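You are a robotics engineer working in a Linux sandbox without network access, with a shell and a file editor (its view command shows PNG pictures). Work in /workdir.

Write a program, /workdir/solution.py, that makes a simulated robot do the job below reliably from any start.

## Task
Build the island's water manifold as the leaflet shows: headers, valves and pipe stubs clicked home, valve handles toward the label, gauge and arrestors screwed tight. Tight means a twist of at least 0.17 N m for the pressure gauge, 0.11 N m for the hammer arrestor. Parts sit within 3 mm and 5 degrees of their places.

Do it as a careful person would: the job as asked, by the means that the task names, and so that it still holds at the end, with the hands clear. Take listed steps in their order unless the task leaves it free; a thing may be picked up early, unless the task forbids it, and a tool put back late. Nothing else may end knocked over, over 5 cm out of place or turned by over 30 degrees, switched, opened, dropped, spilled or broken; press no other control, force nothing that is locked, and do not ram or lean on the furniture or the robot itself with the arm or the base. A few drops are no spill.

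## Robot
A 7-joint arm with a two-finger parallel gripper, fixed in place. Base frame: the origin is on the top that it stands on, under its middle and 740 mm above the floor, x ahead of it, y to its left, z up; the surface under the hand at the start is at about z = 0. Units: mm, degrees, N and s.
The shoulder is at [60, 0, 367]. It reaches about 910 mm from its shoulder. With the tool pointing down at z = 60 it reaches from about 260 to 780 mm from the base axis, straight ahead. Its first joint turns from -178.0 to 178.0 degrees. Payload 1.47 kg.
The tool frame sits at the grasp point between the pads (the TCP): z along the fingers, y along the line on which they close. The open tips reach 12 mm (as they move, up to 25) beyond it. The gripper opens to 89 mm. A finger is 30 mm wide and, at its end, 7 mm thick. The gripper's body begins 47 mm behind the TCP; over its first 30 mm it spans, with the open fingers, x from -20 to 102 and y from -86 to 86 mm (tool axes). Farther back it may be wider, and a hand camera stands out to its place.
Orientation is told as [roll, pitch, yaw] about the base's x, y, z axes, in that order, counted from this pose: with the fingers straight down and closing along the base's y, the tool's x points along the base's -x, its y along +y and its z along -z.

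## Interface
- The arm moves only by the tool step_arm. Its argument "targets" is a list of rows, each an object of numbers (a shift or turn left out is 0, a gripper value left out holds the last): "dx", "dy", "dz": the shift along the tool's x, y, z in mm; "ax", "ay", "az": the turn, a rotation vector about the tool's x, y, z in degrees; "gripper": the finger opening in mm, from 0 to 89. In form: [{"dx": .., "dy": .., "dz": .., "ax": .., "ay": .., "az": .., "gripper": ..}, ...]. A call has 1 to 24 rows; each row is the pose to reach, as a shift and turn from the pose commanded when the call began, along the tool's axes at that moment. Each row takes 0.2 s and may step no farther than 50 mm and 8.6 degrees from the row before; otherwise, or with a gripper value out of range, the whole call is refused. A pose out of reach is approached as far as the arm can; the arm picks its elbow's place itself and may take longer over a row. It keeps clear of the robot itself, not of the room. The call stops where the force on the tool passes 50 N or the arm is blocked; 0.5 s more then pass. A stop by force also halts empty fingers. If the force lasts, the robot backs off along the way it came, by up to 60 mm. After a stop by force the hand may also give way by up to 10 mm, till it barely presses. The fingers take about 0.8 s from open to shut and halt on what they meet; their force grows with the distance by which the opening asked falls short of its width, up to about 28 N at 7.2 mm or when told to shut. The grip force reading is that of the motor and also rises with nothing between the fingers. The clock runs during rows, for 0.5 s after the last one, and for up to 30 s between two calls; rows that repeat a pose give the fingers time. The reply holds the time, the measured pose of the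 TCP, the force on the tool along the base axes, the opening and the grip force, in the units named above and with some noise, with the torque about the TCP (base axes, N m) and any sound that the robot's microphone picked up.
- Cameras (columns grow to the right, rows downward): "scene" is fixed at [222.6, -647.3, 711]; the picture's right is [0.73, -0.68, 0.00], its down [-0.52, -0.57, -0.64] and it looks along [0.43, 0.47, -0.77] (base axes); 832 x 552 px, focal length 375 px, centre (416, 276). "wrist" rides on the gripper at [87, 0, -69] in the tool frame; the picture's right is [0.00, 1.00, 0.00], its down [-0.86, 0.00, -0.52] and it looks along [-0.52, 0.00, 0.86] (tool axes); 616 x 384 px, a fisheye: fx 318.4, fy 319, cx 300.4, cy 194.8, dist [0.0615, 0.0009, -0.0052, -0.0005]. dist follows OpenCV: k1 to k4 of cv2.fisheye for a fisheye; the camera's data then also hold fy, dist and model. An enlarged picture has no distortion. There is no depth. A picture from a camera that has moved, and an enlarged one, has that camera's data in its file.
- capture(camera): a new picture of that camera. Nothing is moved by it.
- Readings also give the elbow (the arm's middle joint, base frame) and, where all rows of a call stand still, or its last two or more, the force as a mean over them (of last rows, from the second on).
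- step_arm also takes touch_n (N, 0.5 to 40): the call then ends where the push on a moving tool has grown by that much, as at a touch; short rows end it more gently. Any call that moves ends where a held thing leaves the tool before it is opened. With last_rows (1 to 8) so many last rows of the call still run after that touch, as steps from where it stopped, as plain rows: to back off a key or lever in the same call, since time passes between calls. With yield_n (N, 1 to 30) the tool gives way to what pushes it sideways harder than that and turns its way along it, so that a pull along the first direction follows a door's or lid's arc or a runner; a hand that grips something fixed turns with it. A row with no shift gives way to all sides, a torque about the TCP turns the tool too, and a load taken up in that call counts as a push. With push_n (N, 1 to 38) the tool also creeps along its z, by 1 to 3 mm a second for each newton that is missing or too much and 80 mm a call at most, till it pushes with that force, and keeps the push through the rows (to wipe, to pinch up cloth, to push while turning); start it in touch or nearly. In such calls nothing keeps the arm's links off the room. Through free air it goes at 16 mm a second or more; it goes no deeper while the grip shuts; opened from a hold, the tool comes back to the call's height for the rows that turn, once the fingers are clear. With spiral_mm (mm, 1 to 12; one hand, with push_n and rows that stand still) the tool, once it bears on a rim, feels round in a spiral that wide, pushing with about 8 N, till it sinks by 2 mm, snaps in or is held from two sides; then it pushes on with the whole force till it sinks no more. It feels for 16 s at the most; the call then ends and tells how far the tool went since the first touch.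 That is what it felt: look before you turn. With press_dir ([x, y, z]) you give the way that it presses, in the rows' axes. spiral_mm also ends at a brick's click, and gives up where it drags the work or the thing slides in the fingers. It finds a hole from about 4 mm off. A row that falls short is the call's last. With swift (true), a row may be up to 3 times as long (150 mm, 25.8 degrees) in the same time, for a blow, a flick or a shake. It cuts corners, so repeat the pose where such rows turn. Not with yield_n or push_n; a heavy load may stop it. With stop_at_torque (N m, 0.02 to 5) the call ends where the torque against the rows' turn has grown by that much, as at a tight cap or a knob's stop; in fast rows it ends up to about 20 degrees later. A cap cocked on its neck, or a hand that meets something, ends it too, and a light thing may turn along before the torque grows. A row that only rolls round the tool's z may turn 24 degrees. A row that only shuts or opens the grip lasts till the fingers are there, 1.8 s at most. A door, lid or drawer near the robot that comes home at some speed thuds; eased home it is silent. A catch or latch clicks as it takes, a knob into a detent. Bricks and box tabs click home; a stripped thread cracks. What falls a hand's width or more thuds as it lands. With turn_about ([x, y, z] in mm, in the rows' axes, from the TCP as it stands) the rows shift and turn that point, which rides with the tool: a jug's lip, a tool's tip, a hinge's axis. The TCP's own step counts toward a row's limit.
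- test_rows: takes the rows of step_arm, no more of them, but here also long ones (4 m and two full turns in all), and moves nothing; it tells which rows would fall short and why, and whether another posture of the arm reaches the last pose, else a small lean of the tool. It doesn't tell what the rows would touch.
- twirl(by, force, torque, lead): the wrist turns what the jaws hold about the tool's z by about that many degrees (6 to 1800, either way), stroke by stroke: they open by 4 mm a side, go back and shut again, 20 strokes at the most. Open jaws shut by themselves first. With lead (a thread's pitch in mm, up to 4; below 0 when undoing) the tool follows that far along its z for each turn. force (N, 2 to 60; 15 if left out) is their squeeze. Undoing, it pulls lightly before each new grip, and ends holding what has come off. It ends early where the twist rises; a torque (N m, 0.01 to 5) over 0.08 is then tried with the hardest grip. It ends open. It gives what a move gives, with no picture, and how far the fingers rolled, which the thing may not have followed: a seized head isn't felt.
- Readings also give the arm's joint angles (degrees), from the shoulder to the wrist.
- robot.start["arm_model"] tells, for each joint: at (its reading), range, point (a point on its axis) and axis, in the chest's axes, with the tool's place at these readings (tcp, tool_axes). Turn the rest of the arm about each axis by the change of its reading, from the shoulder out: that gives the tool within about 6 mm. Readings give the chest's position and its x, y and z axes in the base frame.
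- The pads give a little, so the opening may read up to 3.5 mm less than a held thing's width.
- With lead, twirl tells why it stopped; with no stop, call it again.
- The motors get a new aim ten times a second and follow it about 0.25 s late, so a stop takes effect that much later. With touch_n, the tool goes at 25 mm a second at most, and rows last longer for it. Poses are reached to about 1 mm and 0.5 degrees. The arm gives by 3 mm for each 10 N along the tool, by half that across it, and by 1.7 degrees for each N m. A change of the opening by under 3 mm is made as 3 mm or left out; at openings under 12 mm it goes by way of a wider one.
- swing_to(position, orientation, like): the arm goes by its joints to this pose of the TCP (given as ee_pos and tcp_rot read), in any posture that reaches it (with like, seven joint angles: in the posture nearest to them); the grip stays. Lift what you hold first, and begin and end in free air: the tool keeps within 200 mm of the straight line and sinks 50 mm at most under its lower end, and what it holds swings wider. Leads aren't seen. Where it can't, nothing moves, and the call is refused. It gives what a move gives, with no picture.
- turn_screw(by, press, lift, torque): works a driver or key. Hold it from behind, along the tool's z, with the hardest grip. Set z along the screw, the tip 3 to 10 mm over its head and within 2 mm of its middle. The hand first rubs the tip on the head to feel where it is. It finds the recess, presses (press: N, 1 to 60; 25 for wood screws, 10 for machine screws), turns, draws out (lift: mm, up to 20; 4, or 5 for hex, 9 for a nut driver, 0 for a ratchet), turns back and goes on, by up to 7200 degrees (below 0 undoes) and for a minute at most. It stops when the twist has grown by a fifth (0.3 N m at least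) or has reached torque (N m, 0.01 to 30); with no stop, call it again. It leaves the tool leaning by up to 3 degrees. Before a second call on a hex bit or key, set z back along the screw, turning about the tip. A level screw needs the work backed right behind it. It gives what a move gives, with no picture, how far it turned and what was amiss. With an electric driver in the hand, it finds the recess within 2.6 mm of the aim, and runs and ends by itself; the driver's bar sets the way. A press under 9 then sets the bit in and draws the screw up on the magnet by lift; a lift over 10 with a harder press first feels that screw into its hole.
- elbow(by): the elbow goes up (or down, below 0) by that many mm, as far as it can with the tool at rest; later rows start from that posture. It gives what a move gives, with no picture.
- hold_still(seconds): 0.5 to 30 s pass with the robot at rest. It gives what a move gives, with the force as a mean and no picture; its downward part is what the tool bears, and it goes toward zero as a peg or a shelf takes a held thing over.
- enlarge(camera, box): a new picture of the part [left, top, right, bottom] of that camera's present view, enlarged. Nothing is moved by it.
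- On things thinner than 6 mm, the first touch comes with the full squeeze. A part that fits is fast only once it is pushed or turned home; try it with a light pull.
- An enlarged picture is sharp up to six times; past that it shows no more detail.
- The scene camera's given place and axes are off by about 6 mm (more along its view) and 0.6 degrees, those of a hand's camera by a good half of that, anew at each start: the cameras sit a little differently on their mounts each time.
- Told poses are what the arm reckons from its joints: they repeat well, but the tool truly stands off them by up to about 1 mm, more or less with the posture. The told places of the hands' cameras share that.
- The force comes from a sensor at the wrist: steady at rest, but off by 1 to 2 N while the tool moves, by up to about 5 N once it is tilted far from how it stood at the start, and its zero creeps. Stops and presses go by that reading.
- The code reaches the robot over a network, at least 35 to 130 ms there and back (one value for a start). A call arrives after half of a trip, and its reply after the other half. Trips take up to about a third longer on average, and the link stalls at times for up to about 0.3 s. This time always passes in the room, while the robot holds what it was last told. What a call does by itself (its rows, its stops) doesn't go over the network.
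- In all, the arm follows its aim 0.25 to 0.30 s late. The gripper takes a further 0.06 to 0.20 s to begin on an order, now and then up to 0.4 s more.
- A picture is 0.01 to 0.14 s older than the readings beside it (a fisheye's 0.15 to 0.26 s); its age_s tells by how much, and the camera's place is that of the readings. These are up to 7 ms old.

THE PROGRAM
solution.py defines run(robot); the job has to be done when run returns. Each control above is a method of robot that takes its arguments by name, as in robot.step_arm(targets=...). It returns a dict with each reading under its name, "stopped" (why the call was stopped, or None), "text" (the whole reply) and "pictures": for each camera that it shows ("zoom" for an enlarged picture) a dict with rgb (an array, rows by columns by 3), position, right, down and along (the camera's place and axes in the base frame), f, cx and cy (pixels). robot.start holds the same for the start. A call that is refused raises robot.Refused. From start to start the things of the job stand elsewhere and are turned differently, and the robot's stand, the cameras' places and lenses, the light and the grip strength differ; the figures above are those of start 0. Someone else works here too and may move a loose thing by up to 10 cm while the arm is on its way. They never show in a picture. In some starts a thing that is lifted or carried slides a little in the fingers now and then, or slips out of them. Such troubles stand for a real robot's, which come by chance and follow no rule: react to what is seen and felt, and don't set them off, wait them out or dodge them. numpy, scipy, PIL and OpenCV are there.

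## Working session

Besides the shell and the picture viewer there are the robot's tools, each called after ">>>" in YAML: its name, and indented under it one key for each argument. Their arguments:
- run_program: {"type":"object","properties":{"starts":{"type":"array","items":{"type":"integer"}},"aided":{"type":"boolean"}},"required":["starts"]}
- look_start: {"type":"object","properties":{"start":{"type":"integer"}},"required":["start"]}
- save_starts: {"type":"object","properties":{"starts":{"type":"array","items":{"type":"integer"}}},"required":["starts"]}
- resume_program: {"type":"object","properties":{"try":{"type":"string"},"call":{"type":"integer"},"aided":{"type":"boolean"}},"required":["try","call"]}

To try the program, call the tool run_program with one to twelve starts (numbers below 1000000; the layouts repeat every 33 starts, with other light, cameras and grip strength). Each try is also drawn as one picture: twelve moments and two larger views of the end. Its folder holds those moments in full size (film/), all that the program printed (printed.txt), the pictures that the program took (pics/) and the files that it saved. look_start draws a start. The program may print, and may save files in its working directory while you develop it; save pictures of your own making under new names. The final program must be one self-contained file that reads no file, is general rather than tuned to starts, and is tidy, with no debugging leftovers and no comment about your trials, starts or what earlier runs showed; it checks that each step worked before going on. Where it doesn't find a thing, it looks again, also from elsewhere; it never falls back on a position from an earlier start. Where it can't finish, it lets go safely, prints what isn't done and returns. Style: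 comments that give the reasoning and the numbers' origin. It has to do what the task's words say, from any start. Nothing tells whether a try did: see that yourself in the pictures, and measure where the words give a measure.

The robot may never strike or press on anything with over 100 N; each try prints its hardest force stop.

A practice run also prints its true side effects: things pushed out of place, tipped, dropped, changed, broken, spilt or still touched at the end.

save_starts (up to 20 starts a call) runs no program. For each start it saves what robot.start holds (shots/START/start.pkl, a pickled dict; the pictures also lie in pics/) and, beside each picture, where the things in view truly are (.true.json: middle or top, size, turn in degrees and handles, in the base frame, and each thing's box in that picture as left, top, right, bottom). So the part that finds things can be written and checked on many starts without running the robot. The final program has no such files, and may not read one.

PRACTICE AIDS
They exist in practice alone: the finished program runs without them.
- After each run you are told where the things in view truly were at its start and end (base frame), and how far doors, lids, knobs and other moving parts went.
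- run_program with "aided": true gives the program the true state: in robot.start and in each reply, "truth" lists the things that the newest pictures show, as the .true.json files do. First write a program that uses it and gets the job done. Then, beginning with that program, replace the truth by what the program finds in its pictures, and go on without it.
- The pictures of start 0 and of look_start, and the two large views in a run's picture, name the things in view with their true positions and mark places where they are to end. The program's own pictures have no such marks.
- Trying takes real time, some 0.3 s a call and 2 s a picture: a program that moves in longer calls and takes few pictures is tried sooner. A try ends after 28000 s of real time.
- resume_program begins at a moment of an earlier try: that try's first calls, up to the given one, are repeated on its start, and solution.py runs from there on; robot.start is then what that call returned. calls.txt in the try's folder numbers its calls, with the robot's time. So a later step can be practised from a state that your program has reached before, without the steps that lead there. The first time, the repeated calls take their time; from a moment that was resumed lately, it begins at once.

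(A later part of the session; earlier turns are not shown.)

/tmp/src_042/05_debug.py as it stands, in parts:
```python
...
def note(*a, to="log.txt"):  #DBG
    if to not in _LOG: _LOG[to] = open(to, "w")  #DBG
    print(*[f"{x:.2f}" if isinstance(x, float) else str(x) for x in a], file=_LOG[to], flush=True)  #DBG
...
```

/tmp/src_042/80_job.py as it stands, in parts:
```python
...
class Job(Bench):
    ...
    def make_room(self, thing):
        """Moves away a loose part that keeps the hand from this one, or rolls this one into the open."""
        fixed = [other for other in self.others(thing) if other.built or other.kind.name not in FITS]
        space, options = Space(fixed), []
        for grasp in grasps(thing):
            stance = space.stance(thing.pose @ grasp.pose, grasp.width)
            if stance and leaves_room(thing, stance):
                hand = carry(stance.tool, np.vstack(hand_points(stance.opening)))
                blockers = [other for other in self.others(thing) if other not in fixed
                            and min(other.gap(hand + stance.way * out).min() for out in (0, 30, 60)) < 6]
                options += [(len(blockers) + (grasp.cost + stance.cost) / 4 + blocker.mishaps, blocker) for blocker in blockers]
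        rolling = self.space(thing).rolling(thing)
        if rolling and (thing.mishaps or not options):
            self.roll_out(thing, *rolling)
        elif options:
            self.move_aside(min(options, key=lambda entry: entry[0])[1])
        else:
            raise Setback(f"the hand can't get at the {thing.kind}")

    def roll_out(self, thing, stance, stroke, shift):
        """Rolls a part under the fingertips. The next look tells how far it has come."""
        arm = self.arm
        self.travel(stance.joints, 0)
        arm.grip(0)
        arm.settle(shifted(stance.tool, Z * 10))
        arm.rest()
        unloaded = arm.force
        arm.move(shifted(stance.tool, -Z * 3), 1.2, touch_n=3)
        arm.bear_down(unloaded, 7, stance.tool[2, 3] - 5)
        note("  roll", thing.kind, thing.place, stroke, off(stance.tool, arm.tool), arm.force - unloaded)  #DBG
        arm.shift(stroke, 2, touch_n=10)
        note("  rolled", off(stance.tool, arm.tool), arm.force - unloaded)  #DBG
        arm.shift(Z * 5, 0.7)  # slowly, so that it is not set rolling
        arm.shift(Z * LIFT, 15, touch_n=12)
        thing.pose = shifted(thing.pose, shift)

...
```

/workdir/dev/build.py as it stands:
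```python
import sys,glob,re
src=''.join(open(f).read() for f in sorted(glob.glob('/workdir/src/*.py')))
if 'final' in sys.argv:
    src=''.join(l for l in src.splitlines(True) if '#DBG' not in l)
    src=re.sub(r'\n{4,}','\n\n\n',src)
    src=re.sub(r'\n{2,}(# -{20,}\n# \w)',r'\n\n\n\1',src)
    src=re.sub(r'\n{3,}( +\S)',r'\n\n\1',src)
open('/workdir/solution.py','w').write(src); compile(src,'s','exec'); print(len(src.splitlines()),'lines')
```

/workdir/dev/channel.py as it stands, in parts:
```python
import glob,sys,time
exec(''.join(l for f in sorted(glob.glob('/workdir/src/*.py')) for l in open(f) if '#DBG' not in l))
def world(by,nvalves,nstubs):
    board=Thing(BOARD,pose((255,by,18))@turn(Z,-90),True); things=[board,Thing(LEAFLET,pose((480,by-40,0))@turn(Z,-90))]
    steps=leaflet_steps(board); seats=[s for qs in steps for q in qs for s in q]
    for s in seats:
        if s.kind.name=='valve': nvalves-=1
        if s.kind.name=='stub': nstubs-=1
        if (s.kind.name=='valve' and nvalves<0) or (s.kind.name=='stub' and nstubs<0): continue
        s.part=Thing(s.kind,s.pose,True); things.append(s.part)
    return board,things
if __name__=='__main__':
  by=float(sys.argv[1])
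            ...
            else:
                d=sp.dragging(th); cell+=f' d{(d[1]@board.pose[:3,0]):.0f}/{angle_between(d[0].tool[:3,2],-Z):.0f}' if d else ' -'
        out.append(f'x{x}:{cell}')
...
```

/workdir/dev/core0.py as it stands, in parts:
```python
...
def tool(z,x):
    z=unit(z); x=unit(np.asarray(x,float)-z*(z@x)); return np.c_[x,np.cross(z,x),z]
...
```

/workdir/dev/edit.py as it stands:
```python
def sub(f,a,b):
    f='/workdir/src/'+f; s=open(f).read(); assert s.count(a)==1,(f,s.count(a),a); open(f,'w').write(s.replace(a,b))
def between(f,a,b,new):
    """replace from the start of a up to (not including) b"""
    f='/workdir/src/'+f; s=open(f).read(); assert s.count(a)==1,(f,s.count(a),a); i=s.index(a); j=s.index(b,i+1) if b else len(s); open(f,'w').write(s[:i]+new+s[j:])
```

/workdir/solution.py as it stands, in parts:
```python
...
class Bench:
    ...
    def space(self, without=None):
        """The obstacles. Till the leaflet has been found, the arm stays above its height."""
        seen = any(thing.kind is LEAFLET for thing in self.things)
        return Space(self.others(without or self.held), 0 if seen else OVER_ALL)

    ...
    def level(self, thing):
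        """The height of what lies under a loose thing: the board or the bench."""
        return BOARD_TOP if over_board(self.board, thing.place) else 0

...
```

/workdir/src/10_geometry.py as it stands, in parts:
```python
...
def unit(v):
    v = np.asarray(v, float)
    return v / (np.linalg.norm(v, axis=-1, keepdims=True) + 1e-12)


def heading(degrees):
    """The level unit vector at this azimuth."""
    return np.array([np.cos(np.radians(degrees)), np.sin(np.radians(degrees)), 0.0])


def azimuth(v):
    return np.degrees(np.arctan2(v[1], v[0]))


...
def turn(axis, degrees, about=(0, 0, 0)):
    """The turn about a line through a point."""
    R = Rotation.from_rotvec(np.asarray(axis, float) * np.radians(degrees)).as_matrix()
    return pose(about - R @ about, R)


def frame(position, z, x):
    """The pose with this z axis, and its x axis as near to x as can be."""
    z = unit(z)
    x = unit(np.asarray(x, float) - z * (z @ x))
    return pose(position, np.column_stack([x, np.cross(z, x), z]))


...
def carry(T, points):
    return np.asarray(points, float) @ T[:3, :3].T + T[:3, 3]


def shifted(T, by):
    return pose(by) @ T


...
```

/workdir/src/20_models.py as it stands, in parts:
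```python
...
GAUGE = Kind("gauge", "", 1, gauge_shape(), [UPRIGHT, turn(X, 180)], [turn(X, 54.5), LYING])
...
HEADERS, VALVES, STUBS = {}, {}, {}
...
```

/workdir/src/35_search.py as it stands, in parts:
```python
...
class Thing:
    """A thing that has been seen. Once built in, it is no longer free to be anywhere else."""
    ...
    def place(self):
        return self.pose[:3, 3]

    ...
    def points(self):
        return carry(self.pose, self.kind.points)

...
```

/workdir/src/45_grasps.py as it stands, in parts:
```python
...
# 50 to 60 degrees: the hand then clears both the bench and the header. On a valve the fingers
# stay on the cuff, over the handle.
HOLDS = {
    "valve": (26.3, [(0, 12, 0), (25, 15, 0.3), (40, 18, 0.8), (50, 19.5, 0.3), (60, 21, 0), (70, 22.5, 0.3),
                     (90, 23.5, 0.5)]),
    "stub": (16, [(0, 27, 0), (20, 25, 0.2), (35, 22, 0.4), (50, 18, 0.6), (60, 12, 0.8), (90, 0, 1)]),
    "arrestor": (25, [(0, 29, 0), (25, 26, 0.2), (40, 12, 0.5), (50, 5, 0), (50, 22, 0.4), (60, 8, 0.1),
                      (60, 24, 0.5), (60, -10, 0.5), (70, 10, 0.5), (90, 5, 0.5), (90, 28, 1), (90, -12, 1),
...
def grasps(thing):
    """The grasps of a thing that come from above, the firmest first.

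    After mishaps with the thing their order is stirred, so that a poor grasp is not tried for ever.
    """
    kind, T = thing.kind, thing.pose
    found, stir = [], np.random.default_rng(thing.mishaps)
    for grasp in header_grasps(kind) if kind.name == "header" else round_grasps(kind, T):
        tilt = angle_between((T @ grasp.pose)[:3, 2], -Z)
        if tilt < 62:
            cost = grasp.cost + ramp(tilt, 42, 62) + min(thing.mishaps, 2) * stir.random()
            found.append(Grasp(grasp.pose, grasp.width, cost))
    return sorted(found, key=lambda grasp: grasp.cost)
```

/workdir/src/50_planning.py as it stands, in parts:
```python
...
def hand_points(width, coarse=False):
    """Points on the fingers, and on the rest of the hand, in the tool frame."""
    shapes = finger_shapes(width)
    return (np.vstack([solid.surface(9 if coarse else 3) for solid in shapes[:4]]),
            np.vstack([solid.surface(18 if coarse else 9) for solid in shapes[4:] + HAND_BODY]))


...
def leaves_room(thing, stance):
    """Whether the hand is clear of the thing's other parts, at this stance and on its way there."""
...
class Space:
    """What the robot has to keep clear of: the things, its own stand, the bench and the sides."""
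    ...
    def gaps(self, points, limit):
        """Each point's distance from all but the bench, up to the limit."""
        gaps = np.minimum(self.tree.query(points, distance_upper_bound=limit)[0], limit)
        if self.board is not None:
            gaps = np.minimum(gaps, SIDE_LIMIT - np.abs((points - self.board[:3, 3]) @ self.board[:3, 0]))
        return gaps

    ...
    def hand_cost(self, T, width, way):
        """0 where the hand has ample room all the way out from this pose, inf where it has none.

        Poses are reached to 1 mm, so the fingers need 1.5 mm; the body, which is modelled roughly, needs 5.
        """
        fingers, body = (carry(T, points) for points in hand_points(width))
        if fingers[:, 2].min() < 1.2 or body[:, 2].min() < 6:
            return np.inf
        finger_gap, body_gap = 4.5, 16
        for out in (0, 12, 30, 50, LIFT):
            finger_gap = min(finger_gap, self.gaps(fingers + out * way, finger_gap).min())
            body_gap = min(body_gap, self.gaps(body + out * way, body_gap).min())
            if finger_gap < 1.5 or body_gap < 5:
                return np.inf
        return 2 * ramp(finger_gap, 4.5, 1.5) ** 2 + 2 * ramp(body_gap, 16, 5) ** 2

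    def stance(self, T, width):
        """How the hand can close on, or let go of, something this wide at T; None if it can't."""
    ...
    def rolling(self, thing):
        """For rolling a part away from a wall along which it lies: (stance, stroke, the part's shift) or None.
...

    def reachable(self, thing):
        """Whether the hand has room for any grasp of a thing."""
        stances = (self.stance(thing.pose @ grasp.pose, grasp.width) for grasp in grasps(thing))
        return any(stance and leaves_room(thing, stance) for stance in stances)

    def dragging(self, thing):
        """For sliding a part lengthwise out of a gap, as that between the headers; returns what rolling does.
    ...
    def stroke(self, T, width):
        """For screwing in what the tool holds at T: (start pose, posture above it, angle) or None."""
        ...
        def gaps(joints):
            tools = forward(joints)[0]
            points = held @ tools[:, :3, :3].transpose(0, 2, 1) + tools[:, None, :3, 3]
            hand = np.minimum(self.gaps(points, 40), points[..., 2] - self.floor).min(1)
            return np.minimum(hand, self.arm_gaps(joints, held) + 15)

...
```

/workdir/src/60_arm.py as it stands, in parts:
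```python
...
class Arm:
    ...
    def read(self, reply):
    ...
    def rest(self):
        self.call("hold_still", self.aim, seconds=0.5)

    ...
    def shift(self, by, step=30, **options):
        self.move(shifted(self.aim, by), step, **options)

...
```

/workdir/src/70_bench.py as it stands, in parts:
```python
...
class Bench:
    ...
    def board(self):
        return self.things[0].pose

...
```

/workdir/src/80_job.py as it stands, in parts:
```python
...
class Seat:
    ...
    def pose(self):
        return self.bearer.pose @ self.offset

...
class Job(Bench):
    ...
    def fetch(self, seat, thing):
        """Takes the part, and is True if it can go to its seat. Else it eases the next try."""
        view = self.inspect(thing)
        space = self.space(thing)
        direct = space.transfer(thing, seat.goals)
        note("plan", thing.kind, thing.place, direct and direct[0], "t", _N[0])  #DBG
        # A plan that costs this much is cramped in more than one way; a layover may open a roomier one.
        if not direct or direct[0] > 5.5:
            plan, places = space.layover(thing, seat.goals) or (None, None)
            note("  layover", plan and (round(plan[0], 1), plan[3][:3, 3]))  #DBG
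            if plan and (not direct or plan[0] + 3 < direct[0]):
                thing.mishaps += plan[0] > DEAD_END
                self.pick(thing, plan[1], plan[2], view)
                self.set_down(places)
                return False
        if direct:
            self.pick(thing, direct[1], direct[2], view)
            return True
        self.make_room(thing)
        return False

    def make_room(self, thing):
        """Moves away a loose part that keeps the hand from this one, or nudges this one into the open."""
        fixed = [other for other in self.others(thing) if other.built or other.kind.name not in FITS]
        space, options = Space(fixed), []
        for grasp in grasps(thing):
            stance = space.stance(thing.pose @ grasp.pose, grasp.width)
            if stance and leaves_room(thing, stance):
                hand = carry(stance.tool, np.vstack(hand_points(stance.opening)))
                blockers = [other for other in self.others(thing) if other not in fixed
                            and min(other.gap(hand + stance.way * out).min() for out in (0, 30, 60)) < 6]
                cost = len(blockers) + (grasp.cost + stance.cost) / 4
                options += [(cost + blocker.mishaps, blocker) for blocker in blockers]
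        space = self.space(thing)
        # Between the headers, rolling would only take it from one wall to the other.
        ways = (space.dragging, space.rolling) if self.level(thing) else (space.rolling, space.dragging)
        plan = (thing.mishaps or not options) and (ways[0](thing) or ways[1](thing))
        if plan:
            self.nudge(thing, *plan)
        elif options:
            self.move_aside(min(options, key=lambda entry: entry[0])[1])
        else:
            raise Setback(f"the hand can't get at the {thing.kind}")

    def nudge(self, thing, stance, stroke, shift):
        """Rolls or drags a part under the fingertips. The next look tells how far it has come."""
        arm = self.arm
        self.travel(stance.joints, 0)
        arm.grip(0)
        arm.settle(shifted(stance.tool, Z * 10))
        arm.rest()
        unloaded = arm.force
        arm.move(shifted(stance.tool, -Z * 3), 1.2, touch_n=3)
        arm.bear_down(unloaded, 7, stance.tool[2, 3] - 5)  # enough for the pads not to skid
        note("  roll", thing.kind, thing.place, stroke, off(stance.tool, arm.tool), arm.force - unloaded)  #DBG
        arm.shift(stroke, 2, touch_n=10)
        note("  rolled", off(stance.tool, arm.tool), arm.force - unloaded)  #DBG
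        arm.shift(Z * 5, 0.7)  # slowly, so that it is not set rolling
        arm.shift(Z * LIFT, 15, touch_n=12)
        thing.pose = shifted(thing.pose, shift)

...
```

```bash
cd /workdir; cut -c1-190 runs/053_start135312/log.txt | grep -v "insert\|sight \|measure\|spin\|lean\|candidate" | head -70
```

```text
stage 0.86
  pick blue stub [ 255.4 -674.7   48. ] alone d=[-0.2 -0.2 -0. ] r=[ 0.  -0.   2.6] both d=[-0.  -0.1  0. ] r=[-0.   0.   2.5]
  gripped 16.00 of 16 aim [ 0.1  0.2 -0.1] F [-1.3 -0.3  0.3] tilt 0.08 open 22
found blue stub 1 of 1 [ 255. -307.   26.]
plan blue stub [ 255.5 -306.8   25.9] None t 1569.20
  layover None
   ! 1613.70 step_arm {'touch_n': 3} {'stopped': 'stopped in row 11: the force on the tool changed by as much as was asked; the commanded po'}
  roll blue stub [ 255.5 -306.8   25.9] [  0. -75.  -0.] d=[ 0.5 -0.4 -0.4] r=[-0.   0.2 -0. ] [-1.1  0.6  7.3]
   ! 1618.00 step_arm {'touch_n': 10} {'stopped': 'stopped in row 5: the force on the tool changed by as much as was asked; the commanded pos'}
  rolled d=[-0.2 -1.  -0.3] r=[ 0.6  0.4 -0. ] [ 0.4 -0.3  0.2]
SETBACK blue stub something is no longer where it was t 1634.70
found blue stub 1 of 1 [ 255. -305.   25.]
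plan blue stub [ 254.4 -305.9   25.9] None t 1646.40
  layover None
   ! 1685.50 step_arm {'touch_n': 3} {'stopped': 'stopped in row 11: the force on the tool changed by as much as was asked; the commanded po'}
  roll blue stub [ 254.4 -305.9   25.9] [  0. -75.  -0.] d=[ 0.2 -0.5 -0.5] r=[-0.1 -0.   0.1] [-0.6  0.7  7.6]
   ! 1689.90 step_arm {'touch_n': 10} {'stopped': 'stopped in row 5: the force on the tool changed by as much as was asked; the commanded pos'}
  rolled d=[ 0.2 -3.4 -0.4] r=[0.6 0.2 0.2] [0.6 0.1 0.2]
SETBACK blue stub something is no longer where it was t 1707.20
found blue stub 1 of 1 [ 255. -308.   26.]
plan blue stub [ 254.4 -307.1   25.9] None t 1719.00
  layover None
   ! 1758.50 step_arm {'touch_n': 3} {'stopped': 'stopped in row 11: the force on the tool changed by as much as was asked; the commanded po'}
  roll blue stub [ 254.4 -307.1   25.9] [  0. -75.  -0.] d=[ 0.  -0.3 -0.3] r=[-0.1  0.1 -0. ] [0.4 1.1 7. ]
   ! 1763.00 step_arm {'touch_n': 10} {'stopped': 'stopped in row 5: the force on the tool changed by as much as was asked; the commanded pos'}
  rolled d=[-0.1 -5.2 -0.5] r=[ 0.2  0.2 -0.1] [0.1 0.3 0.3]
SETBACK blue stub something is no longer where it was t 1779.80
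found blue stub 1 of 1 [ 255. -305.   26.]
plan blue stub [ 254.3 -307.    25.9] None t 1791.50
  layover None
   ! 1830.50 step_arm {'touch_n': 3} {'stopped': 'stopped in row 11: the force on the tool changed by as much as was asked; the commanded po'}
  roll blue stub [ 254.3 -307.    25.9] [  0. -75.  -0.] d=[-0.1  0.1 -0.4] r=[ 0.  -0.1  0.1] [-0.1  1.2  6.8]
   ! 1834.90 step_arm {'touch_n': 10} {'stopped': 'stopped in row 5: the force on the tool changed by as much as was asked; the commanded pos'}
  rolled d=[-0.  -3.4 -0.4] r=[ 0.1  0.1 -0. ] [-0.9 -0.1  2.8]
SETBACK blue stub something is no longer where it was t 1852.50
found blue stub 1 of 1 [ 255. -306.   26.]
plan blue stub [ 254.1 -307.6   25.9] None t 1864.40
  layover None
   ! 1914.30 step_arm {'touch_n': 3} {'stopped': 'stopped in row 11: the force on the tool changed by as much as was asked; the commanded po'}
  roll blue stub [ 254.1 -307.6   25.9] [  0. -75.  -0.] d=[ 0.3 -0.1 -0.4] r=[-0.2 -0.1 -0.1] [-1.   0.7  6.8]
   ! 1918.80 step_arm {'touch_n': 10} {'stopped': 'stopped in row 5: the force on the tool changed by as much as was asked; the commanded pos'}
  rolled d=[ 0.1 -2.8 -0.1] r=[ 0.1  0.  -0. ] [ 0.1 -0.3  0.2]
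SETBACK blue stub something is no longer where it was t 1934.10
found blue stub 1 of 1 [ 254. -308.   26.]
plan blue stub [ 254.1 -309.2   25.9] None t 1946.10
  layover None
   ! 1989.60 step_arm {'touch_n': 3} {'stopped': 'stopped in row 11: the force on the tool changed by as much as was asked; the commanded po'}
  roll blue stub [ 254.1 -309.2   25.9] [  0. -75.  -0.] d=[ 0.2 -0.3 -0.3] r=[-0.3 -0.   0.3] [ 0.4 -0.3  6.3]
   ! 1993.80 step_arm {'touch_n': 10} {'stopped': 'stopped in row 4: the force on the tool changed by as much as was asked; the commanded pos'}
  rolled d=[-0.2 -1.4 -0.4] r=[0.1 0.2 0.3] [-0.6 -1.3  2.4]
SETBACK blue stub something is no longer where it was t 2010.10
found blue stub 1 of 1 [ 255. -307.   26.]
plan blue stub [ 254.2 -308.1   25.9] None t 2021.70
  layover None
   ! 2060.80 step_arm {'touch_n': 3} {'stopped': 'stopped in row 11: the force on the tool changed by as much as was asked; the commanded po'}
  roll blue stub [ 254.2 -308.1   25.9] [  0. -75.  -0.] d=[ 0.3 -0.7 -0.7] r=[-0.   0.2 -0. ] [-0.1  1.6  6.8]
   ! 2065.10 step_arm {'touch_n': 10} {'stopped': 'stopped in row 5: the force on the tool changed by as much as was asked; the commanded pos'}
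  rolled d=[ 0.1 -3.5 -0.4] r=[-0.2  0.2 -0.1] [-0.8 -1.7  2.4]
SETBACK blue stub something is no longer where it was t 2081.30
found blue stub 1 of 1 [ 256. -299.   58.]
SETBACK blue stub something is no longer where it was t 2094.20
found blue stub 1 of 1 [ 255. -308.   26.]
plan blue stub [ 254.3 -308.4   25.9] None t 2102.40
  layover None
   ! 2138.70 step_arm {'touch_n': 3} {'stopped': 'stopped in row 11: the force on the tool changed by as much as was asked; the commanded po'}
  roll blue stub [ 254.3 -308.4   25.9] [  0. -75.  -0.] d=[ 0.2 -0.5 -0.5] r=[ 0.1  0.1 -0. ] [0.1 1.5 7. ]
   ! 2143.10 step_arm {'touch_n': 10} {'stopped': 'stopped in row 5: the force on the tool changed by as much as was asked; the commanded pos'}
  rolled d=[ 0.1 -3.  -0.4] r=[0.4 0.3 0.1] [-0.2  0.1  0.3]
SETBACK blue stub something is no longer where it was t 2160.10
found blue stub 1 of 1 [ 255. -308.   26.]
```

```bash
cd /workdir && grep -E "^(161[2-9]|162[0-1])\." runs/053_start135312/trace.txt | cut -c1-330; grep -h "rolled\|  roll " runs/04[0-8]*/log.txt runs/039*/log.txt runs/038*/log.txt 2>/dev/null | head -20; tail -30 runs/053_start135312/log.txt | grep -v "insert\|sight \|measure\|spin\|lean\|candidate" | cut -c1-150 | head -5
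```

```text
1613.70 step_arm 11 {'touch_n': 3} [ 261.6 -335.1   57.9] e [-0.  -0.4  2.7] F [-1.2 -0.4  0.9] M [  8. -21.  -5.] w 0.00 q [-62  22   2 144  -3  14 -56] {'stopped': 'stopped in row 11: the force on the tool changed by as much as was asked; the commanded po'}
1614.70 step_arm 2  [ 261.8 -335.2   57.8] e [ 0.2 -0.1  1.9] F [-1.6  1.4  5.8] M [  8. -12.  -7.] w 0.00 q [-62  22   2 144  -3  14 -56] 
1615.60 step_arm 1  [ 261.9 -335.1   57.9] e [ 0.6 -0.8  0.6] F [-1.9 -0.4  5. ] M [ 10. -15.  -5.] w 0.00 q [-61  22   2 144  -3  14 -56] 
1616.40 step_arm 1  [ 262.1 -335.1   57.8] e [ 0.8 -0.7  1.2] F [-2.3  0.5  7.7] M [  9. -11.  -6.] w 0.00 q [-61  22   2 144  -4  14 -56] 
1618.00 step_arm 24 {'touch_n': 10} [ 261.4 -335.7   57.9] e [-0.7 46.8  0.1] F [-0.8 -0.4  0.6] M [  6. -15.  -5.] w 0.00 q [-62  22   2 144  -3  15 -57] {'stopped': 'stopped in row 5: the force on the tool changed by as much as was asked; the commanded pos'}
1620.30 step_arm 8  [ 261.9 -335.8   63.1] e [ 0.5 -0.1  0.2] F [-1.1 -0.2  0.3] M [  5. -19.  -6.] w 0.00 q [-62  21   2 144  -3  16 -57] 
  roll arrestor [322.  305.7  12.4] [-0.2 39.9 -2.1] d=[-0.1  0.7  0.1] r=[ 0.3  0.1 -0. ] [-1.3  0.3  6.7]
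  rolled d=[-0.6 40.1 -1.8] r=[ 0.1  0.  -0.1] [-1.3  0.5  5.7]
  roll arrestor [369.9 319.3  12.4] [-2.2 38.7 -6.8] d=[0.2 0.5 0.3] r=[0.4 0.  0.1] [-1.9 -0.1  7. ]
  rolled d=[-2.4 39.1 -6.2] r=[ 0.2 -0.1  0. ] [-3.1  0.3  8.2]
  roll arrestor [148.4 342.3  12.4] [-0.7 39.9 -2.1] d=[-0.2  1.2 -0. ] r=[ 0.4 -0.1 -0. ] [-0.1  0.2  6.8]
  rolled d=[-1.4 39.9 -2.2] r=[ 0.1 -0.1 -0. ] [-0.9  0.4  7.2]
  roll arrestor [368.9 320.9  12.4] [-2.1 38.7 -6.8] d=[-0.2  0.5 -0.3] r=[ 0.1 -0.4  0.1] [-0.1 -0.2  6.2]
  rolled d=[-2.4 39.4 -7. ] r=[-0.1 -0.4  0.1] [-0.5  0.3  7.2]
   ! 2750.50 step_arm {'touch_n': 10} {'stopped': 'stopped in row 5: the force on the tool changed by as much as was asked; the commanded pos'}
  rolled d=[ 0.4 -3.2 -0.3] r=[0.4 0.4 0.2] [-0.1 -0.9  0.8]
plan red stub [ 305.5 -678.8   48. ] 0.73 t 2777.50
  pick red stub [ 303.7 -680.2   47.8] alone d=[-2.  -1.2 -0. ] r=[-0.  -0.2 -1.8] both d=[-1.8 -1.3 -0.1] r=[-0.  -0.  -1.8]
  gripped 15.60 of 16 aim [-0.1  0.2  0.1] F [-1.6 -0.1  0.7] tilt 19.94 open 22
```

```bash
cd /workdir && grep -n -E " (1616\.4|1618\.0|1613\.7) " runs/053_start135312/calls.txt; head -3 runs/053_start135312/calls.txt; ls runs/053_start135312/*.pkl | head -4; cp RESUME dev/resume_channel.txt; cat > RESUME <<'EOF'
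/workdir/runs/053_start135312/state_1561.0.pkl
note("start", arm.tool[:3], arm.force)
for k in range(14):
    arm.shift(-Y * 1.5, 1.5)
    arm.rest()
    note(k, arm.tool[:3, 3], arm.force, arm.torque * 100)
    if np.linalg.norm(arm.force) > 25: break
arm.robot.capture(camera="wrist")
arm.shift(Z * 6, 1)
arm.shift(Z * 70, 10)
EOF
```

```text
1046:1046 1613.7 s step_arm
1049:1049 1616.4 s step_arm
1050:1050 1618.0 s step_arm
1 1.5 s step_arm
2 3.3 s swing_to
3 5.2 s swing_to
runs/053_start135312/fits.pkl
runs/053_start135312/state_1560.8.pkl
runs/053_start135312/state_1623.8.pkl
runs/053_start135312/state_1638.5.pkl
```

```bash
cd /workdir && sed -i 's/state_1561.0/state_1560.8/' RESUME
```

```text
(no output)
```

>>> resume_program:
  try: "053_start135312"
  call: 1049

```text
start 135312: the program ran to its end; ended at 1652 s after 34 calls; force stops 0; side effects: none; picture: runs/054_start135312/film.png
truly, at the start (base frame, mm): cold header middle [294.0, 7.0, 31.0], turned -2.0 degrees; hot header middle [330.0, 89.0, 31.0], turned -8.0 degrees; hammer arrestor middle [253.0, -23.0, 12.0], turned -92.0 degrees; hammer arrestor middle [274.0, 265.0, 13.0], turned 131.0 degrees; pressure gauge middle [445.0, -132.0, 26.0], turned 97.0 degrees; blue valve middle [198.0, -511.0, 13.0], turned 178.0 degrees; blue valve middle [485.0, -578.0, 13.0], turned -124.0 degrees; blue valve middle [50.0, -645.0, 13.0], turned -77.0 degrees; red valve middle [59.0, -565.0, 13.0], turned -177.0 degrees; red valve middle [401.0, -401.0, 13.0], turned -84.0 degrees; blue pipe stub middle [256.0, -677.0, 48.0], turned -94.0 degrees; blue pipe stub middle [355.0, -685.0, 48.0], turned -94.0 degrees; blue pipe stub middle [455.0, -692.0, 48.0], turned -94.0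 degrees; red pipe stub middle [306.0, -681.0, 48.0], turned -94.0 degrees; red pipe stub middle [405.0, -688.0, 48.0], turned -94.0 degrees
truly, at the end (base frame, mm): cold header middle [215.0, -254.0, 52.0], turned -90.0 degrees; hot header middle [315.0, -290.0, 52.0], turned -90.0 degrees; hammer arrestor middle [215.0, -207.0, 109.0], turned 47.0 degrees; hammer arrestor middle [315.0, -207.0, 109.0], turned -54.0 degrees; pressure gauge middle [215.0, -137.0, 86.0], turned -150.0 degrees; blue valve middle [207.0, -265.0, 93.0], turned -89.0 degrees; blue valve middle [208.0, -385.0, 93.0], turned -90.0 degrees; blue valve middle [207.0, -325.0, 94.0], turned -91.0 degrees; red valve middle [307.0, -325.0, 93.0], turned -91.0 degrees; red valve middle [307.0, -385.0, 93.0], turned -91.0 degrees; blue pipe stub middle [255.0, -310.0, 26.0], turned -5.0 degrees; blue pipe stub middle [355.0, -685.0, 48.0], turned -94.0 degrees; blue pipe stub middle [215.0, -265.0, 143.0], turned 82.0 degrees; red pipe stub middle [306.0, -681.0, 48.0], turned -94.0 degrees; red pipe stub middle [405.0, -688.0, 48.0], turned -94.0 degrees; manifold leaflet middle [571.0, -308.0, 133.0], turned -90.0 degrees
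```

```bash
cd /workdir && cat runs/054_start135312/log.txt | cut -c1-160
```

```text
start [[   1.    -0.    -0.   262. ]
 [  -0.    -1.     0.  -335.1]
 [  -0.    -0.    -1.    57.9]] [-2.2  0.5  7.6]
0 [ 261.5 -335.2   57.9] [-1.5  2.7  8.4] [ 12. -12.  -9.]
1 [ 261.5 -335.2   57.9] [-1.   4.2  9.2] [ 15. -11. -10.]
2 [ 261.6 -335.4   57.9] [-1.3  6.9 11.2] [ 22.  -9. -12.]
3 [ 261.4 -338.5   57.6] [-0.9  4.6  9.8] [ 14.  -8. -10.]
4 [ 261.4 -338.7   57.7] [-1.1  6.  10.7] [ 18.  -8. -12.]
5 [ 262.  -340.7   58. ] [-1.4  6.1 10.6] [ 17.  -9. -12.]
6 [ 262.2 -342.6   57.7] [-1.3  5.7 10.2] [ 18.  -7. -12.]
7 [ 261.7 -345.8   59.2] [-1.4  4.4 12.7] [ 19.  -7. -10.]
8 [ 262.2 -348.7   60. ] [-2.3  2.7 13.9] [ 14. -12.  -9.]
9 [ 262.3 -351.4   60.3] [-1.9  1.2 12.4] [ 0. -8. -7.]
10 [ 262.5 -354.    60.4] [-1.4 -0.6 12.4] [ 6. -2. -5.]
11 [ 262.5 -355.3   59.8] [-1.4 -1.4 11.8] [ 4. -1. -5.]
12 [ 262.1 -356.6   59.2] [-1.2 -1.1  9.2] [  1. -11.  -5.]
13 [ 261.9 -357.8   58.3] [-0.9 -1.3  7.5] [  4. -14.  -4.]
END t 1651.80 cpu 0.52 MB 113
```

```bash
cd /workdir && export OMP_NUM_THREADS=1 OPENBLAS_NUM_THREADS=1 && cat > /tmp/e.py <<'EOF'
from edit import *
between('50_planning.py','''    def dragging(self, thing):''','''    def stroke(self, T, width):''','''    def pushing(self, thing):
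        """For pushing a part lengthwise out of a gap, as that between the headers; returns what rolling does.

        The shut fingertips, set down behind its end, need less room than a grasp.
        """
        if thing.kind.name not in HOLDS or thing.kind is GAUGE or abs(thing.pose[2, 2]) > 0.2:
            return None
        axis, radius = unit(thing.pose[:3, 2] * (1, 1, 0)), HOLDS[thing.kind.name][0] / 2
        upper = thing.points[thing.points[:, 2] > thing.place[2]]
        lines = [line for line in (self.board[:3, 0], axis) if abs(line @ axis) > 0.85]  # along the headers first
        # Where the tips' 30 mm lie across its way, they need not meet it with their middle.
        hands = [(0, 0), (180, 0), *itertools.product((90, 270), (0, -9, 9))]
        for count, way in itertools.product(range(1, 12), [side * line for line in lines for side in (1, -1)]):
            shifts, options = 15 * np.arange(count + 1)[:, None] * way, []
            if (self.gaps(upper + shifts[1:, None], 1).min() < 1
                    or not self.reachable(Thing(thing.kind, shifted(thing.pose, shifts[-1])))):
                continue
            end = thing.place - axis * np.sign(axis @ way) * thing.kind.corners[:, 2].max()
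            for tilt, (roll, aside) in itertools.product((0, 20, 40, -20), hands):
                # The tips stand 3 mm behind its end, and reach 5 mm under its top.
                T = turn(np.cross(Z, way), tilt) @ frame((0, 0, 0), -Z, heading(azimuth(way) + roll))
                tips = carry(T, hand_points(0)[0])
                ahead = (tips[tips[:, 2] < tips[:, 2].min() + 6] @ way).max() + 3
                T = shifted(T, end + aside * np.cross(Z, way) - ahead * way + Z * (radius - 5 - tips[:, 2].min()))
                stances = list(itertools.takewhile(bool, (self.stance(shifted(T, shift), -6) for shift in shifts)))
                if len(stances) == len(shifts):
                    cost = max(stance.cost for stance in stances) + abs(tilt) / 30 + abs(aside) / 20
                    options.append((cost, stances[0]))
            if options:
                return min(options, key=lambda entry: entry[0])[1], shifts[-1] + 3 * way, shifts[-1]
        return None

''')
EOF
dev/py /tmp/e.py; sed -i 's/sp.dragging/sp.pushing/' dev/channel.py;  (dev/py dev/channel.py -260 > /tmp/ch1.txt & dev/py dev/channel.py 100 > /tmp/ch2.txt; wait); cat /tmp/ch1.txt /tmp/ch2.txt
```

```text
blue stub 5 0 | x0: - - | x35: - - | x70: d33/0 d33/0 | x104: G G | x135: G G (57s)
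blue stub 5 1 | x0: - - | x35: - - | x70: - - | x104: G G | x135: G G (82s)
blue stub 5 2 | x0: - - | x35: - - | x70: - - | x104: G G | x135: G G (78s)
red stub 5 3 | x0: - - | x35: - - | x70: - - | x104: G - | x135: G G (94s)
red stub 5 4 | x0: - - | x35: - - | x70: - - | x104: G - | x135: G G (95s)
blue valve 2 0 | x0: d18/20 | x35: G | x70: G | x104: G | x135: G (2s)
red valve 4 0 | x0: - | x35: - | x70: d-63/0 | x104: G | x135: G (26s)
blue stub 5 0 | x0: - - | x35: - - | x70: d33/0 d33/0 | x104: G G | x135: G G (56s)
blue stub 5 1 | x0: - - | x35: - - | x70: - - | x104: G G | x135: G G (80s)
blue stub 5 2 | x0: - - | x35: - - | x70: - - | x104: G G | x135: G G (78s)
red stub 5 3 | x0: - - | x35: - - | x70: - - | x104: G - | x135: G G (93s)
red stub 5 4 | x0: - - | x35: - - | x70: - - | x104: G - | x135: G G (96s)
blue valve 2 0 | x0: d18/20 | x35: G | x70: G | x104: G | x135: G (2s)
red valve 4 0 | x0: - | x35: - | x70: d-63/0 | x104: G | x135: G (27s)
```

```bash
cd /workdir && export OMP_NUM_THREADS=1 OPENBLAS_NUM_THREADS=1 && cp src/50_planning.py dev/planning_with_pushing.py && grep -n "def make_room" -A 42 dev/final_v1.py > /tmp/old.txt; cat > /tmp/e.py <<'EOF'
from edit import *
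between('50_planning.py','''    def reachable(self, thing):''','''    def stroke(self, T, width):''','')
sub('80_job.py','''        space = self.space(thing)
        # Between the headers, rolling would only take it from one wall to the other.
        ways = (space.dragging, space.rolling) if self.level(thing) else (space.rolling, space.dragging)
        plan = (thing.mishaps or not options) and (ways[0](thing) or ways[1](thing))
        if plan:
            self.nudge(thing, *plan)
''','''        plan = (thing.mishaps or not options) and self.space(thing).rolling(thing)
        if plan:
            self.roll_out(thing, *plan)
''')
sub('80_job.py','''or nudges this one into the open''','''or rolls this one into the open''')
sub('80_job.py','''    def nudge(self, thing, stance, stroke, shift):
        """Rolls or drags a part under''','''    def roll_out(self, thing, stance, stroke, shift):
        """Rolls a part under''')
EOF
dev/py /tmp/e.py; python3 dev/build.py final; python3 dev/lint.py; diff dev/final_v1.py solution.py
```

```text
2662 lines
undefined set()
174a175,178
> def over_board(board, point):
>     return (np.abs(carry(inverse(board), point)[:2]) < (180, 108)).all()
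> 
> 
828c832
<     raised = abs(T[2, 3] - kind.rests[0][2, 3]) < 4
---
>     raised = any(abs(T[2, 3] - level - kind.rests[0][2, 3]) < 4 for level in (0, BOARD_TOP))
875c879,880
<     if len(best(LIKELY)) < wanted and len(kind.rests) > kind.usual:
---
>     fallen = any(phantom.kind is kind for phantom in phantoms)  # it may then rest in any way
>     if (fallen or len(best(LIKELY)) < wanted) and len(kind.rests) > kind.usual:
1160c1165,1166
<     found = []
---
>     # A part on the board may jut out over its edge, where the fingers can go deeper.
>     found, floors = [], (0, BOARD_TOP) if carry(T, kind.corners)[:, 2].min() > BOARD_TOP - 4 else (0,)
1163c1169
<         """Draws the hold back, by spare at most, till the fingers stay 2.2 mm over the bench."""
---
>         """Draws the hold back, by spare at most, till the fingers stay 2.2 mm over what lies under them."""
1166,1168c1172,1175
<         back = max(0, 2.2 - carry(T @ turned @ hold, tips)[:, 2].min()) / (T @ turned)[2, 0]
<         if back < spare:
<             found.append(Grasp(turned @ pose(X * back) @ hold, width, cost + 2 * ramp(back / spare, 0.5, 1)))
---
>         for floor in floors:
>             back = max(0, floor + 2.2 - carry(T @ turned @ hold, tips)[:, 2].min()) / (T @ turned)[2, 0]
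>             if back < spare:
>                 found.append(Grasp(turned @ pose(X * back) @ hold, width, cost + 2 * ramp(back / spare, 0.5, 1)))
1947c1954
<         return BOARD_TOP if (np.abs(carry(inverse(self.board), thing.place)[:2]) < (180, 108)).all() else 0
---
>         return BOARD_TOP if over_board(self.board, thing.place) else 0
2076c2083
<     def check_hold(self, drift, over_board):
---
>     def check_hold(self, drift, at_seat):
2085c2092
<         if self.scene_usable and over_board:  # it was calibrated there, and is 5 mm off elsewhere
---
>         if self.scene_usable and at_seat:  # it was calibrated on the board, and is 5 mm off elsewhere
2250a2258,2259
>         # One that has fallen onto the board goes first: each part that is built in takes room from the hand.
>         pairs = [(seat, thing) for seat, thing in pairs if self.level(thing) and thing.mishaps < 6] or pairs
2291,2293c2300,2302
<         rolling = self.space(thing).rolling(thing)
<         if rolling and (thing.mishaps or not options):
<             self.roll_out(thing, *rolling)
---
>         plan = (thing.mishaps or not options) and self.space(thing).rolling(thing)
>         if plan:
>             self.roll_out(thing, *plan)
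```

```bash
cd /workdir && sed 's/pose((5, 5, 4))/pose((62, 5, 4))/' dev/resume_channel.txt > RESUME && python3 dev/build.py && head -5 RESUME
```

```text
2751 lines
/workdir/runs/050_start135312/state_1511.1.pkl
stub = job.loose(STUBS['blue'])[0]
view = job.inspect(stub)
goal = job.board @ pose((62, 5, 4)) @ turn(Y, 22) @ pose(Z * 40)
goals = [(0, goal @ turn(Z, s)) for s in range(0, 360, 10)]
```

>>> resume_program:
  try: "050_start135312"
  call: 998

```text
start 135312: the program ran to its end; ended at 2070 s after 310 calls; force stops 0; side effects: none; picture: runs/055_start135312/film.png
truly, at the start (base frame, mm): cold header middle [294.0, 7.0, 31.0], turned -2.0 degrees; hot header middle [330.0, 89.0, 31.0], turned -8.0 degrees; hammer arrestor middle [253.0, -23.0, 12.0], turned -92.0 degrees; hammer arrestor middle [274.0, 265.0, 13.0], turned 131.0 degrees; pressure gauge middle [445.0, -132.0, 26.0], turned 97.0 degrees; blue valve middle [198.0, -511.0, 13.0], turned 178.0 degrees; blue valve middle [485.0, -578.0, 13.0], turned -124.0 degrees; blue valve middle [50.0, -645.0, 13.0], turned -77.0 degrees; red valve middle [59.0, -565.0, 13.0], turned -177.0 degrees; red valve middle [401.0, -401.0, 13.0], turned -84.0 degrees; blue pipe stub middle [256.0, -677.0, 48.0], turned -94.0 degrees; blue pipe stub middle [355.0, -685.0, 48.0], turned -94.0 degrees; blue pipe stub middle [455.0, -692.0, 48.0], turned -94.0 degrees; red pipe stub middle [306.0, -681.0, 48.0], turned -94.0 degrees; red pipe stub middle [405.0, -688.0, 48.0], turned -94.0 degrees
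truly, at the end (base frame, mm): cold header middle [215.0, -254.0, 52.0], turned -90.0 degrees; hot header middle [315.0, -290.0, 52.0], turned -90.0 degrees; hammer arrestor middle [215.0, -207.0, 109.0], turned 47.0 degrees; hammer arrestor middle [315.0, -207.0, 109.0], turned -54.0 degrees; pressure gauge middle [215.0, -137.0, 86.0], turned -150.0 degrees; blue valve middle [207.0, -265.0, 93.0], turned -89.0 degrees; blue valve middle [208.0, -385.0, 93.0], turned -90.0 degrees; blue valve middle [207.0, -325.0, 93.0], turned -91.0 degrees; red valve middle [307.0, -325.0, 93.0], turned -91.0 degrees; red valve middle [307.0, -385.0, 93.0], turned -91.0 degrees; blue pipe stub middle [216.0, -384.0, 143.0], turned -95.0 degrees; blue pipe stub middle [215.0, -325.0, 143.0], turned 88.0 degrees; blue pipe stub middle [215.0, -265.0, 143.0], turned 82.0 degrees; red pipe stub middle [315.0, -325.0, 143.0], turned 107.0 degrees; red pipe stub middle [315.0, -384.0, 143.0], turned 54.0 degrees; manifold leaflet middle [571.0, -308.0, 133.0], turned -90.0 degrees
[True, True, True, True, True, True, True, True, True, True, True, True, True, True, True]
```

```bash
cd /workdir && cut -c1-190 runs/055_start135312/log.txt | grep -v "insert\|sight \|measure\|spin\|lean\|candidate" | head -32
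```

```text
stage 0.75
  pick blue stub [ 254.9 -677.    48. ] alone d=[-0.4 -2.4 -0. ] r=[ 0.2 -0.1 -2. ] both d=[-0.4 -2.4 -0. ] r=[ 0.  -0.1 -4.5]
  gripped 15.60 of 16 aim [-0.5  0.4 -0.7] F [-1.4 -0.2  0.2] tilt 0.08 open 22
found blue stub 1 of 1 [ 264. -361.   26.]
plan blue stub [ 263.9 -361.2   25.9] None t 1576.50
  layover None
SETBACK blue stub the hand can't get at the blue stub t 1576.50
plan blue stub [ 264.  -361.3   25.9] None t 1590.00
  layover None
SETBACK blue stub the hand can't get at the blue stub t 1590.00
plan blue stub [ 263.9 -361.3   25.9] None t 1602.80
  layover None
SETBACK blue stub the hand can't get at the blue stub t 1602.80
plan blue stub [ 263.9 -361.2   25.9] None t 1615.70
  layover None
SETBACK blue stub the hand can't get at the blue stub t 1615.70
plan blue stub [ 264.  -361.2   25.9] None t 1628.50
  layover (np.float64(11.0), array([  14.5, -538.8,    8. ]))
  pick blue stub [ 263.5 -362.2   25.6] alone d=[-0.9 -1.4 -0. ] r=[-0.  -0.1 -0. ] both d=[-0.5 -1.1 -0.3] r=[  20.4 -178.8    0.2]
  gripped 15.60 of 16 aim [ 0.  -0.1 -0.5] F [-1.4 -0.1  0.7] tilt 55.61 open 22
  hold blue stub still 96.79 0.99 d=[ 0.2  0.1 -0.5] r=[ 0.  -0.6 -0.2]
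   ! 1688.90 step_arm {'touch_n': 4} {'stopped': 'stopped in row 11: the force on the tool changed by as much as was asked; the commanded po'}
  set down blue stub [  56.6 -543.    31.5] short by 0.76 [-1.2 -0.1  0.7]
plan blue stub [ 355.8 -684.2   48. ] 0.91 t 1711.50
  pick blue stub [ 354.9 -684.7   47.9] alone d=[-2.3  0.4 -0.1] r=[-0.1 -0.2  1.5] both d=[-1.  -0.5 -0.1] r=[-0.   0.1  0.6]
  gripped 15.60 of 16 aim [0.3 0.3 0.2] F [-1.2  0.2  1. ] tilt 19.94 open 22
  hold blue stub still 80.59 0.84 d=[ 0.6  1.1 -0.4] r=[ 0.4  0.1 -0. ]
   ! 1762.70 step_arm  {'heard': 'snap'}
  pushed d=[-0.1 -0.8  2.6] r=[-0.2  0.1 -0.2] [ 0.9  0.  18.8] 1
DONE blue stub t 1783.80 cpu 92.01
plan blue stub [  13.9 -536.3    8. ] 2.70 t 1788.50
  pick blue stub [  13.9 -536.4    8. ] alone d=[ 0.1 -2.5 -0.1] r=[-180.     1.     0.6] both d=[-0. -0. -0.] r=[180.   -1.3  -0.2]
```

```bash
cd /workdir && export OMP_NUM_THREADS=1 OPENBLAS_NUM_THREADS=1 && cat > /tmp/ch.py <<'EOF'
import glob,sys,time
src=''.join(l for f in sorted(glob.glob('/workdir/src/*.py')) for l in open(f) if '#DBG' not in l)
by=float(sys.argv[1])
variants={'now':[], 'body2':[('body_gap < 5','body_gap < 2')], 'tilt72':[('if tilt < 62','if tilt < 72')],
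 'holds':[('(90, 0, 1)]),\n    "arrestor"','(90, 0, 1), (30, 33, 1.5), (45, 33, 1.5), (60, 33, 1.5), (75, 33, 1.5)]),\n    "arrestor"')]}
variants['body2+holds']=variants['body2']+variants['holds']
for name,subs in variants.items():
    s=src
    for a,b in subs: assert s.count(a)==1,a; s=s.replace(a,b)
    g={}; exec(s,g); exec('def world'+open('/workdir/dev/channel.py').read().split('def world')[1].split("if __name__")[0],g)
    exec('''
for ns in (0,2,4):
    board,things=world(%f,5,ns); sp=Space(things); out=[]
    for x in (50,70,85,100,115):
        cell=''
        for y in (-3,5,13,21):
            th=Thing(STUBS['blue'],board.pose@pose((x,y,0))@turn(Z,90)@STUBS['blue'].rests[1])
            st=(sp.stance(th.pose@gr.pose,gr.width) for gr in grasps(th))
            cell+='G' if any(s and leaves_room(th,s) for s in st) else '-'
        out.append(f'x{x}:{cell}')
    print(%r,ns,*out,flush=True)
'''%(by,name),g)
EOF
(dev/py /tmp/ch.py -260 > /tmp/ch1.txt & dev/py /tmp/ch.py 100 > /tmp/ch2.txt; wait); paste /tmp/ch1.txt /tmp/ch2.txt
```

```text
now 0 x50:---- x70:---- x85:---- x100:-G-- x115:GGGG	now 0 x50:---- x70:---- x85:---- x100:-G-- x115:GGGG
now 2 x50:---- x70:---- x85:---- x100:-G-- x115:GGGG	now 2 x50:---- x70:---- x85:---- x100:-G-- x115:GGGG
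now 4 x50:---- x70:---- x85:---- x100:-G-- x115:GGGG	now 4 x50:---- x70:---- x85:---- x100:-G-- x115:GGGG
body2 0 x50:---- x70:---- x85:---- x100:-G-- x115:GGGG	body2 0 x50:---- x70:---- x85:---- x100:-G-- x115:GGGG
body2 2 x50:---- x70:---- x85:---- x100:-G-- x115:GGGG	body2 2 x50:---- x70:---- x85:---- x100:-G-- x115:GGGG
body2 4 x50:---- x70:---- x85:---- x100:-G-- x115:GGGG	body2 4 x50:---- x70:---- x85:---- x100:-G-- x115:GGGG
tilt72 0 x50:---- x70:---- x85:---- x100:-G-- x115:GGGG	tilt72 0 x50:---- x70:---- x85:---- x100:-GG- x115:GGGG
tilt72 2 x50:---- x70:---- x85:---- x100:-G-- x115:GGGG	tilt72 2 x50:---- x70:---- x85:---- x100:-GG- x115:GGGG
tilt72 4 x50:---- x70:---- x85:---- x100:-G-- x115:GGGG	tilt72 4 x50:---- x70:---- x85:---- x100:-GG- x115:GGGG
holds 0 x50:---- x70:---- x85:---- x100:GGGG x115:GGGG	holds 0 x50:---- x70:---- x85:---- x100:GGGG x115:GGGG
holds 2 x50:---- x70:---- x85:---- x100:GGGG x115:GGGG	holds 2 x50:---- x70:---- x85:---- x100:GGGG x115:GGGG
holds 4 x50:---- x70:---- x85:---- x100:GGGG x115:GGGG	holds 4 x50:---- x70:---- x85:---- x100:GGGG x115:GGGG
body2+holds 0 x50:---- x70:---- x85:-G-- x100:GGGG x115:GGGG	body2+holds 0 x50:---- x70:---- x85:-G-- x100:GGGG x115:GGGG
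body2+holds 2 x50:---- x70:---- x85:-G-- x100:GGGG x115:GGGG	body2+holds 2 x50:---- x70:---- x85:-G-- x100:GGGG x115:GGGG
body2+holds 4 x50:---- x70:---- x85:-G-- x100:GGGG x115:GGGG	body2+holds 4 x50:---- x70:---- x85:-G-- x100:GGGG x115:GGGG
```

```bash
cd /workdir && export OMP_NUM_THREADS=1 OPENBLAS_NUM_THREADS=1 && python3 - <<'EOF'
s=open('/tmp/ch.py').read()
i=s.index('variants={'); j=s.index('for name,subs')
s=s[:i]+'''variants={str(h):[('(90, 0, 1)]),\\n    "arrestor"','(90, 0, 1), %s]),\\n    "arrestor"'%(h,))] for h in [(30,33,1.5),(45,33,1.5),(60,33,1.5),(40,30,1.5)]}\n'''+s[j:]
s=s.replace('for ns in (0,2,4)','for ns in (2,)').replace('(50,70,85,100,115)','(85,92,100,107)')
open('/tmp/ch3.py','w').write(s)
EOF
(dev/py /tmp/ch3.py -260 > /tmp/ch1.txt & dev/py /tmp/ch3.py 100 > /tmp/ch2.txt; wait); paste /tmp/ch1.txt /tmp/ch2.txt
```

```text
(30, 33, 1.5) 2 x85:---- x92:-GG- x100:GGGG x107:-GGG	(30, 33, 1.5) 2 x85:---- x92:-GG- x100:GGGG x107:GGGG
(45, 33, 1.5) 2 x85:---- x92:---- x100:-GG- x107:-GGG	(45, 33, 1.5) 2 x85:---- x92:---- x100:-GG- x107:-GGG
(60, 33, 1.5) 2 x85:---- x92:---- x100:-G-- x107:-GGG	(60, 33, 1.5) 2 x85:---- x92:---- x100:-G-- x107:-GGG
(40, 30, 1.5) 2 x85:---- x92:---- x100:-GG- x107:GGGG	(40, 30, 1.5) 2 x85:---- x92:---- x100:-GG- x107:GGGG
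```

```bash
cd /workdir && export OMP_NUM_THREADS=1 OPENBLAS_NUM_THREADS=1 && cat > /tmp/e.py <<'EOF'
from edit import *
sub('45_grasps.py','''(60, 12, 0.8), (90, 0, 1)]),''','''(60, 12, 0.8), (90, 0, 1), (30, 33, 2.5)]),''')
sub('45_grasps.py','''# stay on the cuff, over the handle.
''','''# stay on the cuff, over the handle. A stub's last hold is for one whose end alone can be reached.
''')
EOF
dev/py /tmp/e.py; sed 's/pose((5, 5, 4))/pose((56, 8, 4))/' dev/resume_channel.txt > RESUME && python3 dev/build.py
```

```text
2751 lines
```

>>> resume_program:
  try: "050_start135312"
  call: 998

```text
start 135312: the program ran to its end; ended at 2479 s after 615 calls; force stops 0; side effects: water stub1 on the floor; picture: runs/056_start135312/film.png
truly, at the start (base frame, mm): cold header middle [294.0, 7.0, 31.0], turned -2.0 degrees; hot header middle [330.0, 89.0, 31.0], turned -8.0 degrees; hammer arrestor middle [253.0, -23.0, 12.0], turned -92.0 degrees; hammer arrestor middle [274.0, 265.0, 13.0], turned 131.0 degrees; pressure gauge middle [445.0, -132.0, 26.0], turned 97.0 degrees; blue valve middle [198.0, -511.0, 13.0], turned 178.0 degrees; blue valve middle [485.0, -578.0, 13.0], turned -124.0 degrees; blue valve middle [50.0, -645.0, 13.0], turned -77.0 degrees; red valve middle [59.0, -565.0, 13.0], turned -177.0 degrees; red valve middle [401.0, -401.0, 13.0], turned -84.0 degrees; blue pipe stub middle [256.0, -677.0, 48.0], turned -94.0 degrees; blue pipe stub middle [355.0, -685.0, 48.0], turned -94.0 degrees; blue pipe stub middle [455.0, -692.0, 48.0], turned -94.0 degrees; red pipe stub middle [306.0, -681.0, 48.0], turned -94.0 degrees; red pipe stub middle [405.0, -688.0, 48.0], turned -94.0 degrees
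truly, at the end (base frame, mm): cold header middle [215.0, -254.0, 52.0], turned -90.0 degrees; hot header middle [315.0, -290.0, 52.0], turned -90.0 degrees; hammer arrestor middle [215.0, -207.0, 109.0], turned 47.0 degrees; hammer arrestor middle [315.0, -207.0, 109.0], turned -54.0 degrees; pressure gauge middle [215.0, -137.0, 86.0], turned -150.0 degrees; blue valve middle [207.0, -265.0, 93.0], turned -89.0 degrees; blue valve middle [208.0, -385.0, 93.0], turned -90.0 degrees; blue valve middle [207.0, -325.0, 93.0], turned -91.0 degrees; red valve middle [307.0, -325.0, 93.0], turned -91.0 degrees; red valve middle [307.0, -385.0, 93.0], turned -91.0 degrees; blue pipe stub middle [215.0, -324.0, 143.0], turned 92.0 degrees; blue pipe stub middle [215.0, -265.0, 143.0], turned 82.0 degrees; red pipe stub middle [315.0, -325.0, 143.0], turned 154.0 degrees; red pipe stub middle [315.0, -384.0, 143.0], turned 123.0 degrees; manifold leaflet middle [571.0, -308.0, 133.0], turned -90.0 degrees
truly, parts that move: battery charger battery release key turns from 0 (shut) to 12 (open) degrees: -0 at the start, -0 to -0 on the way, -0 at the end
[True, True, True, True, True, True, True, True, True, True, True, True, False, True, True]
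```

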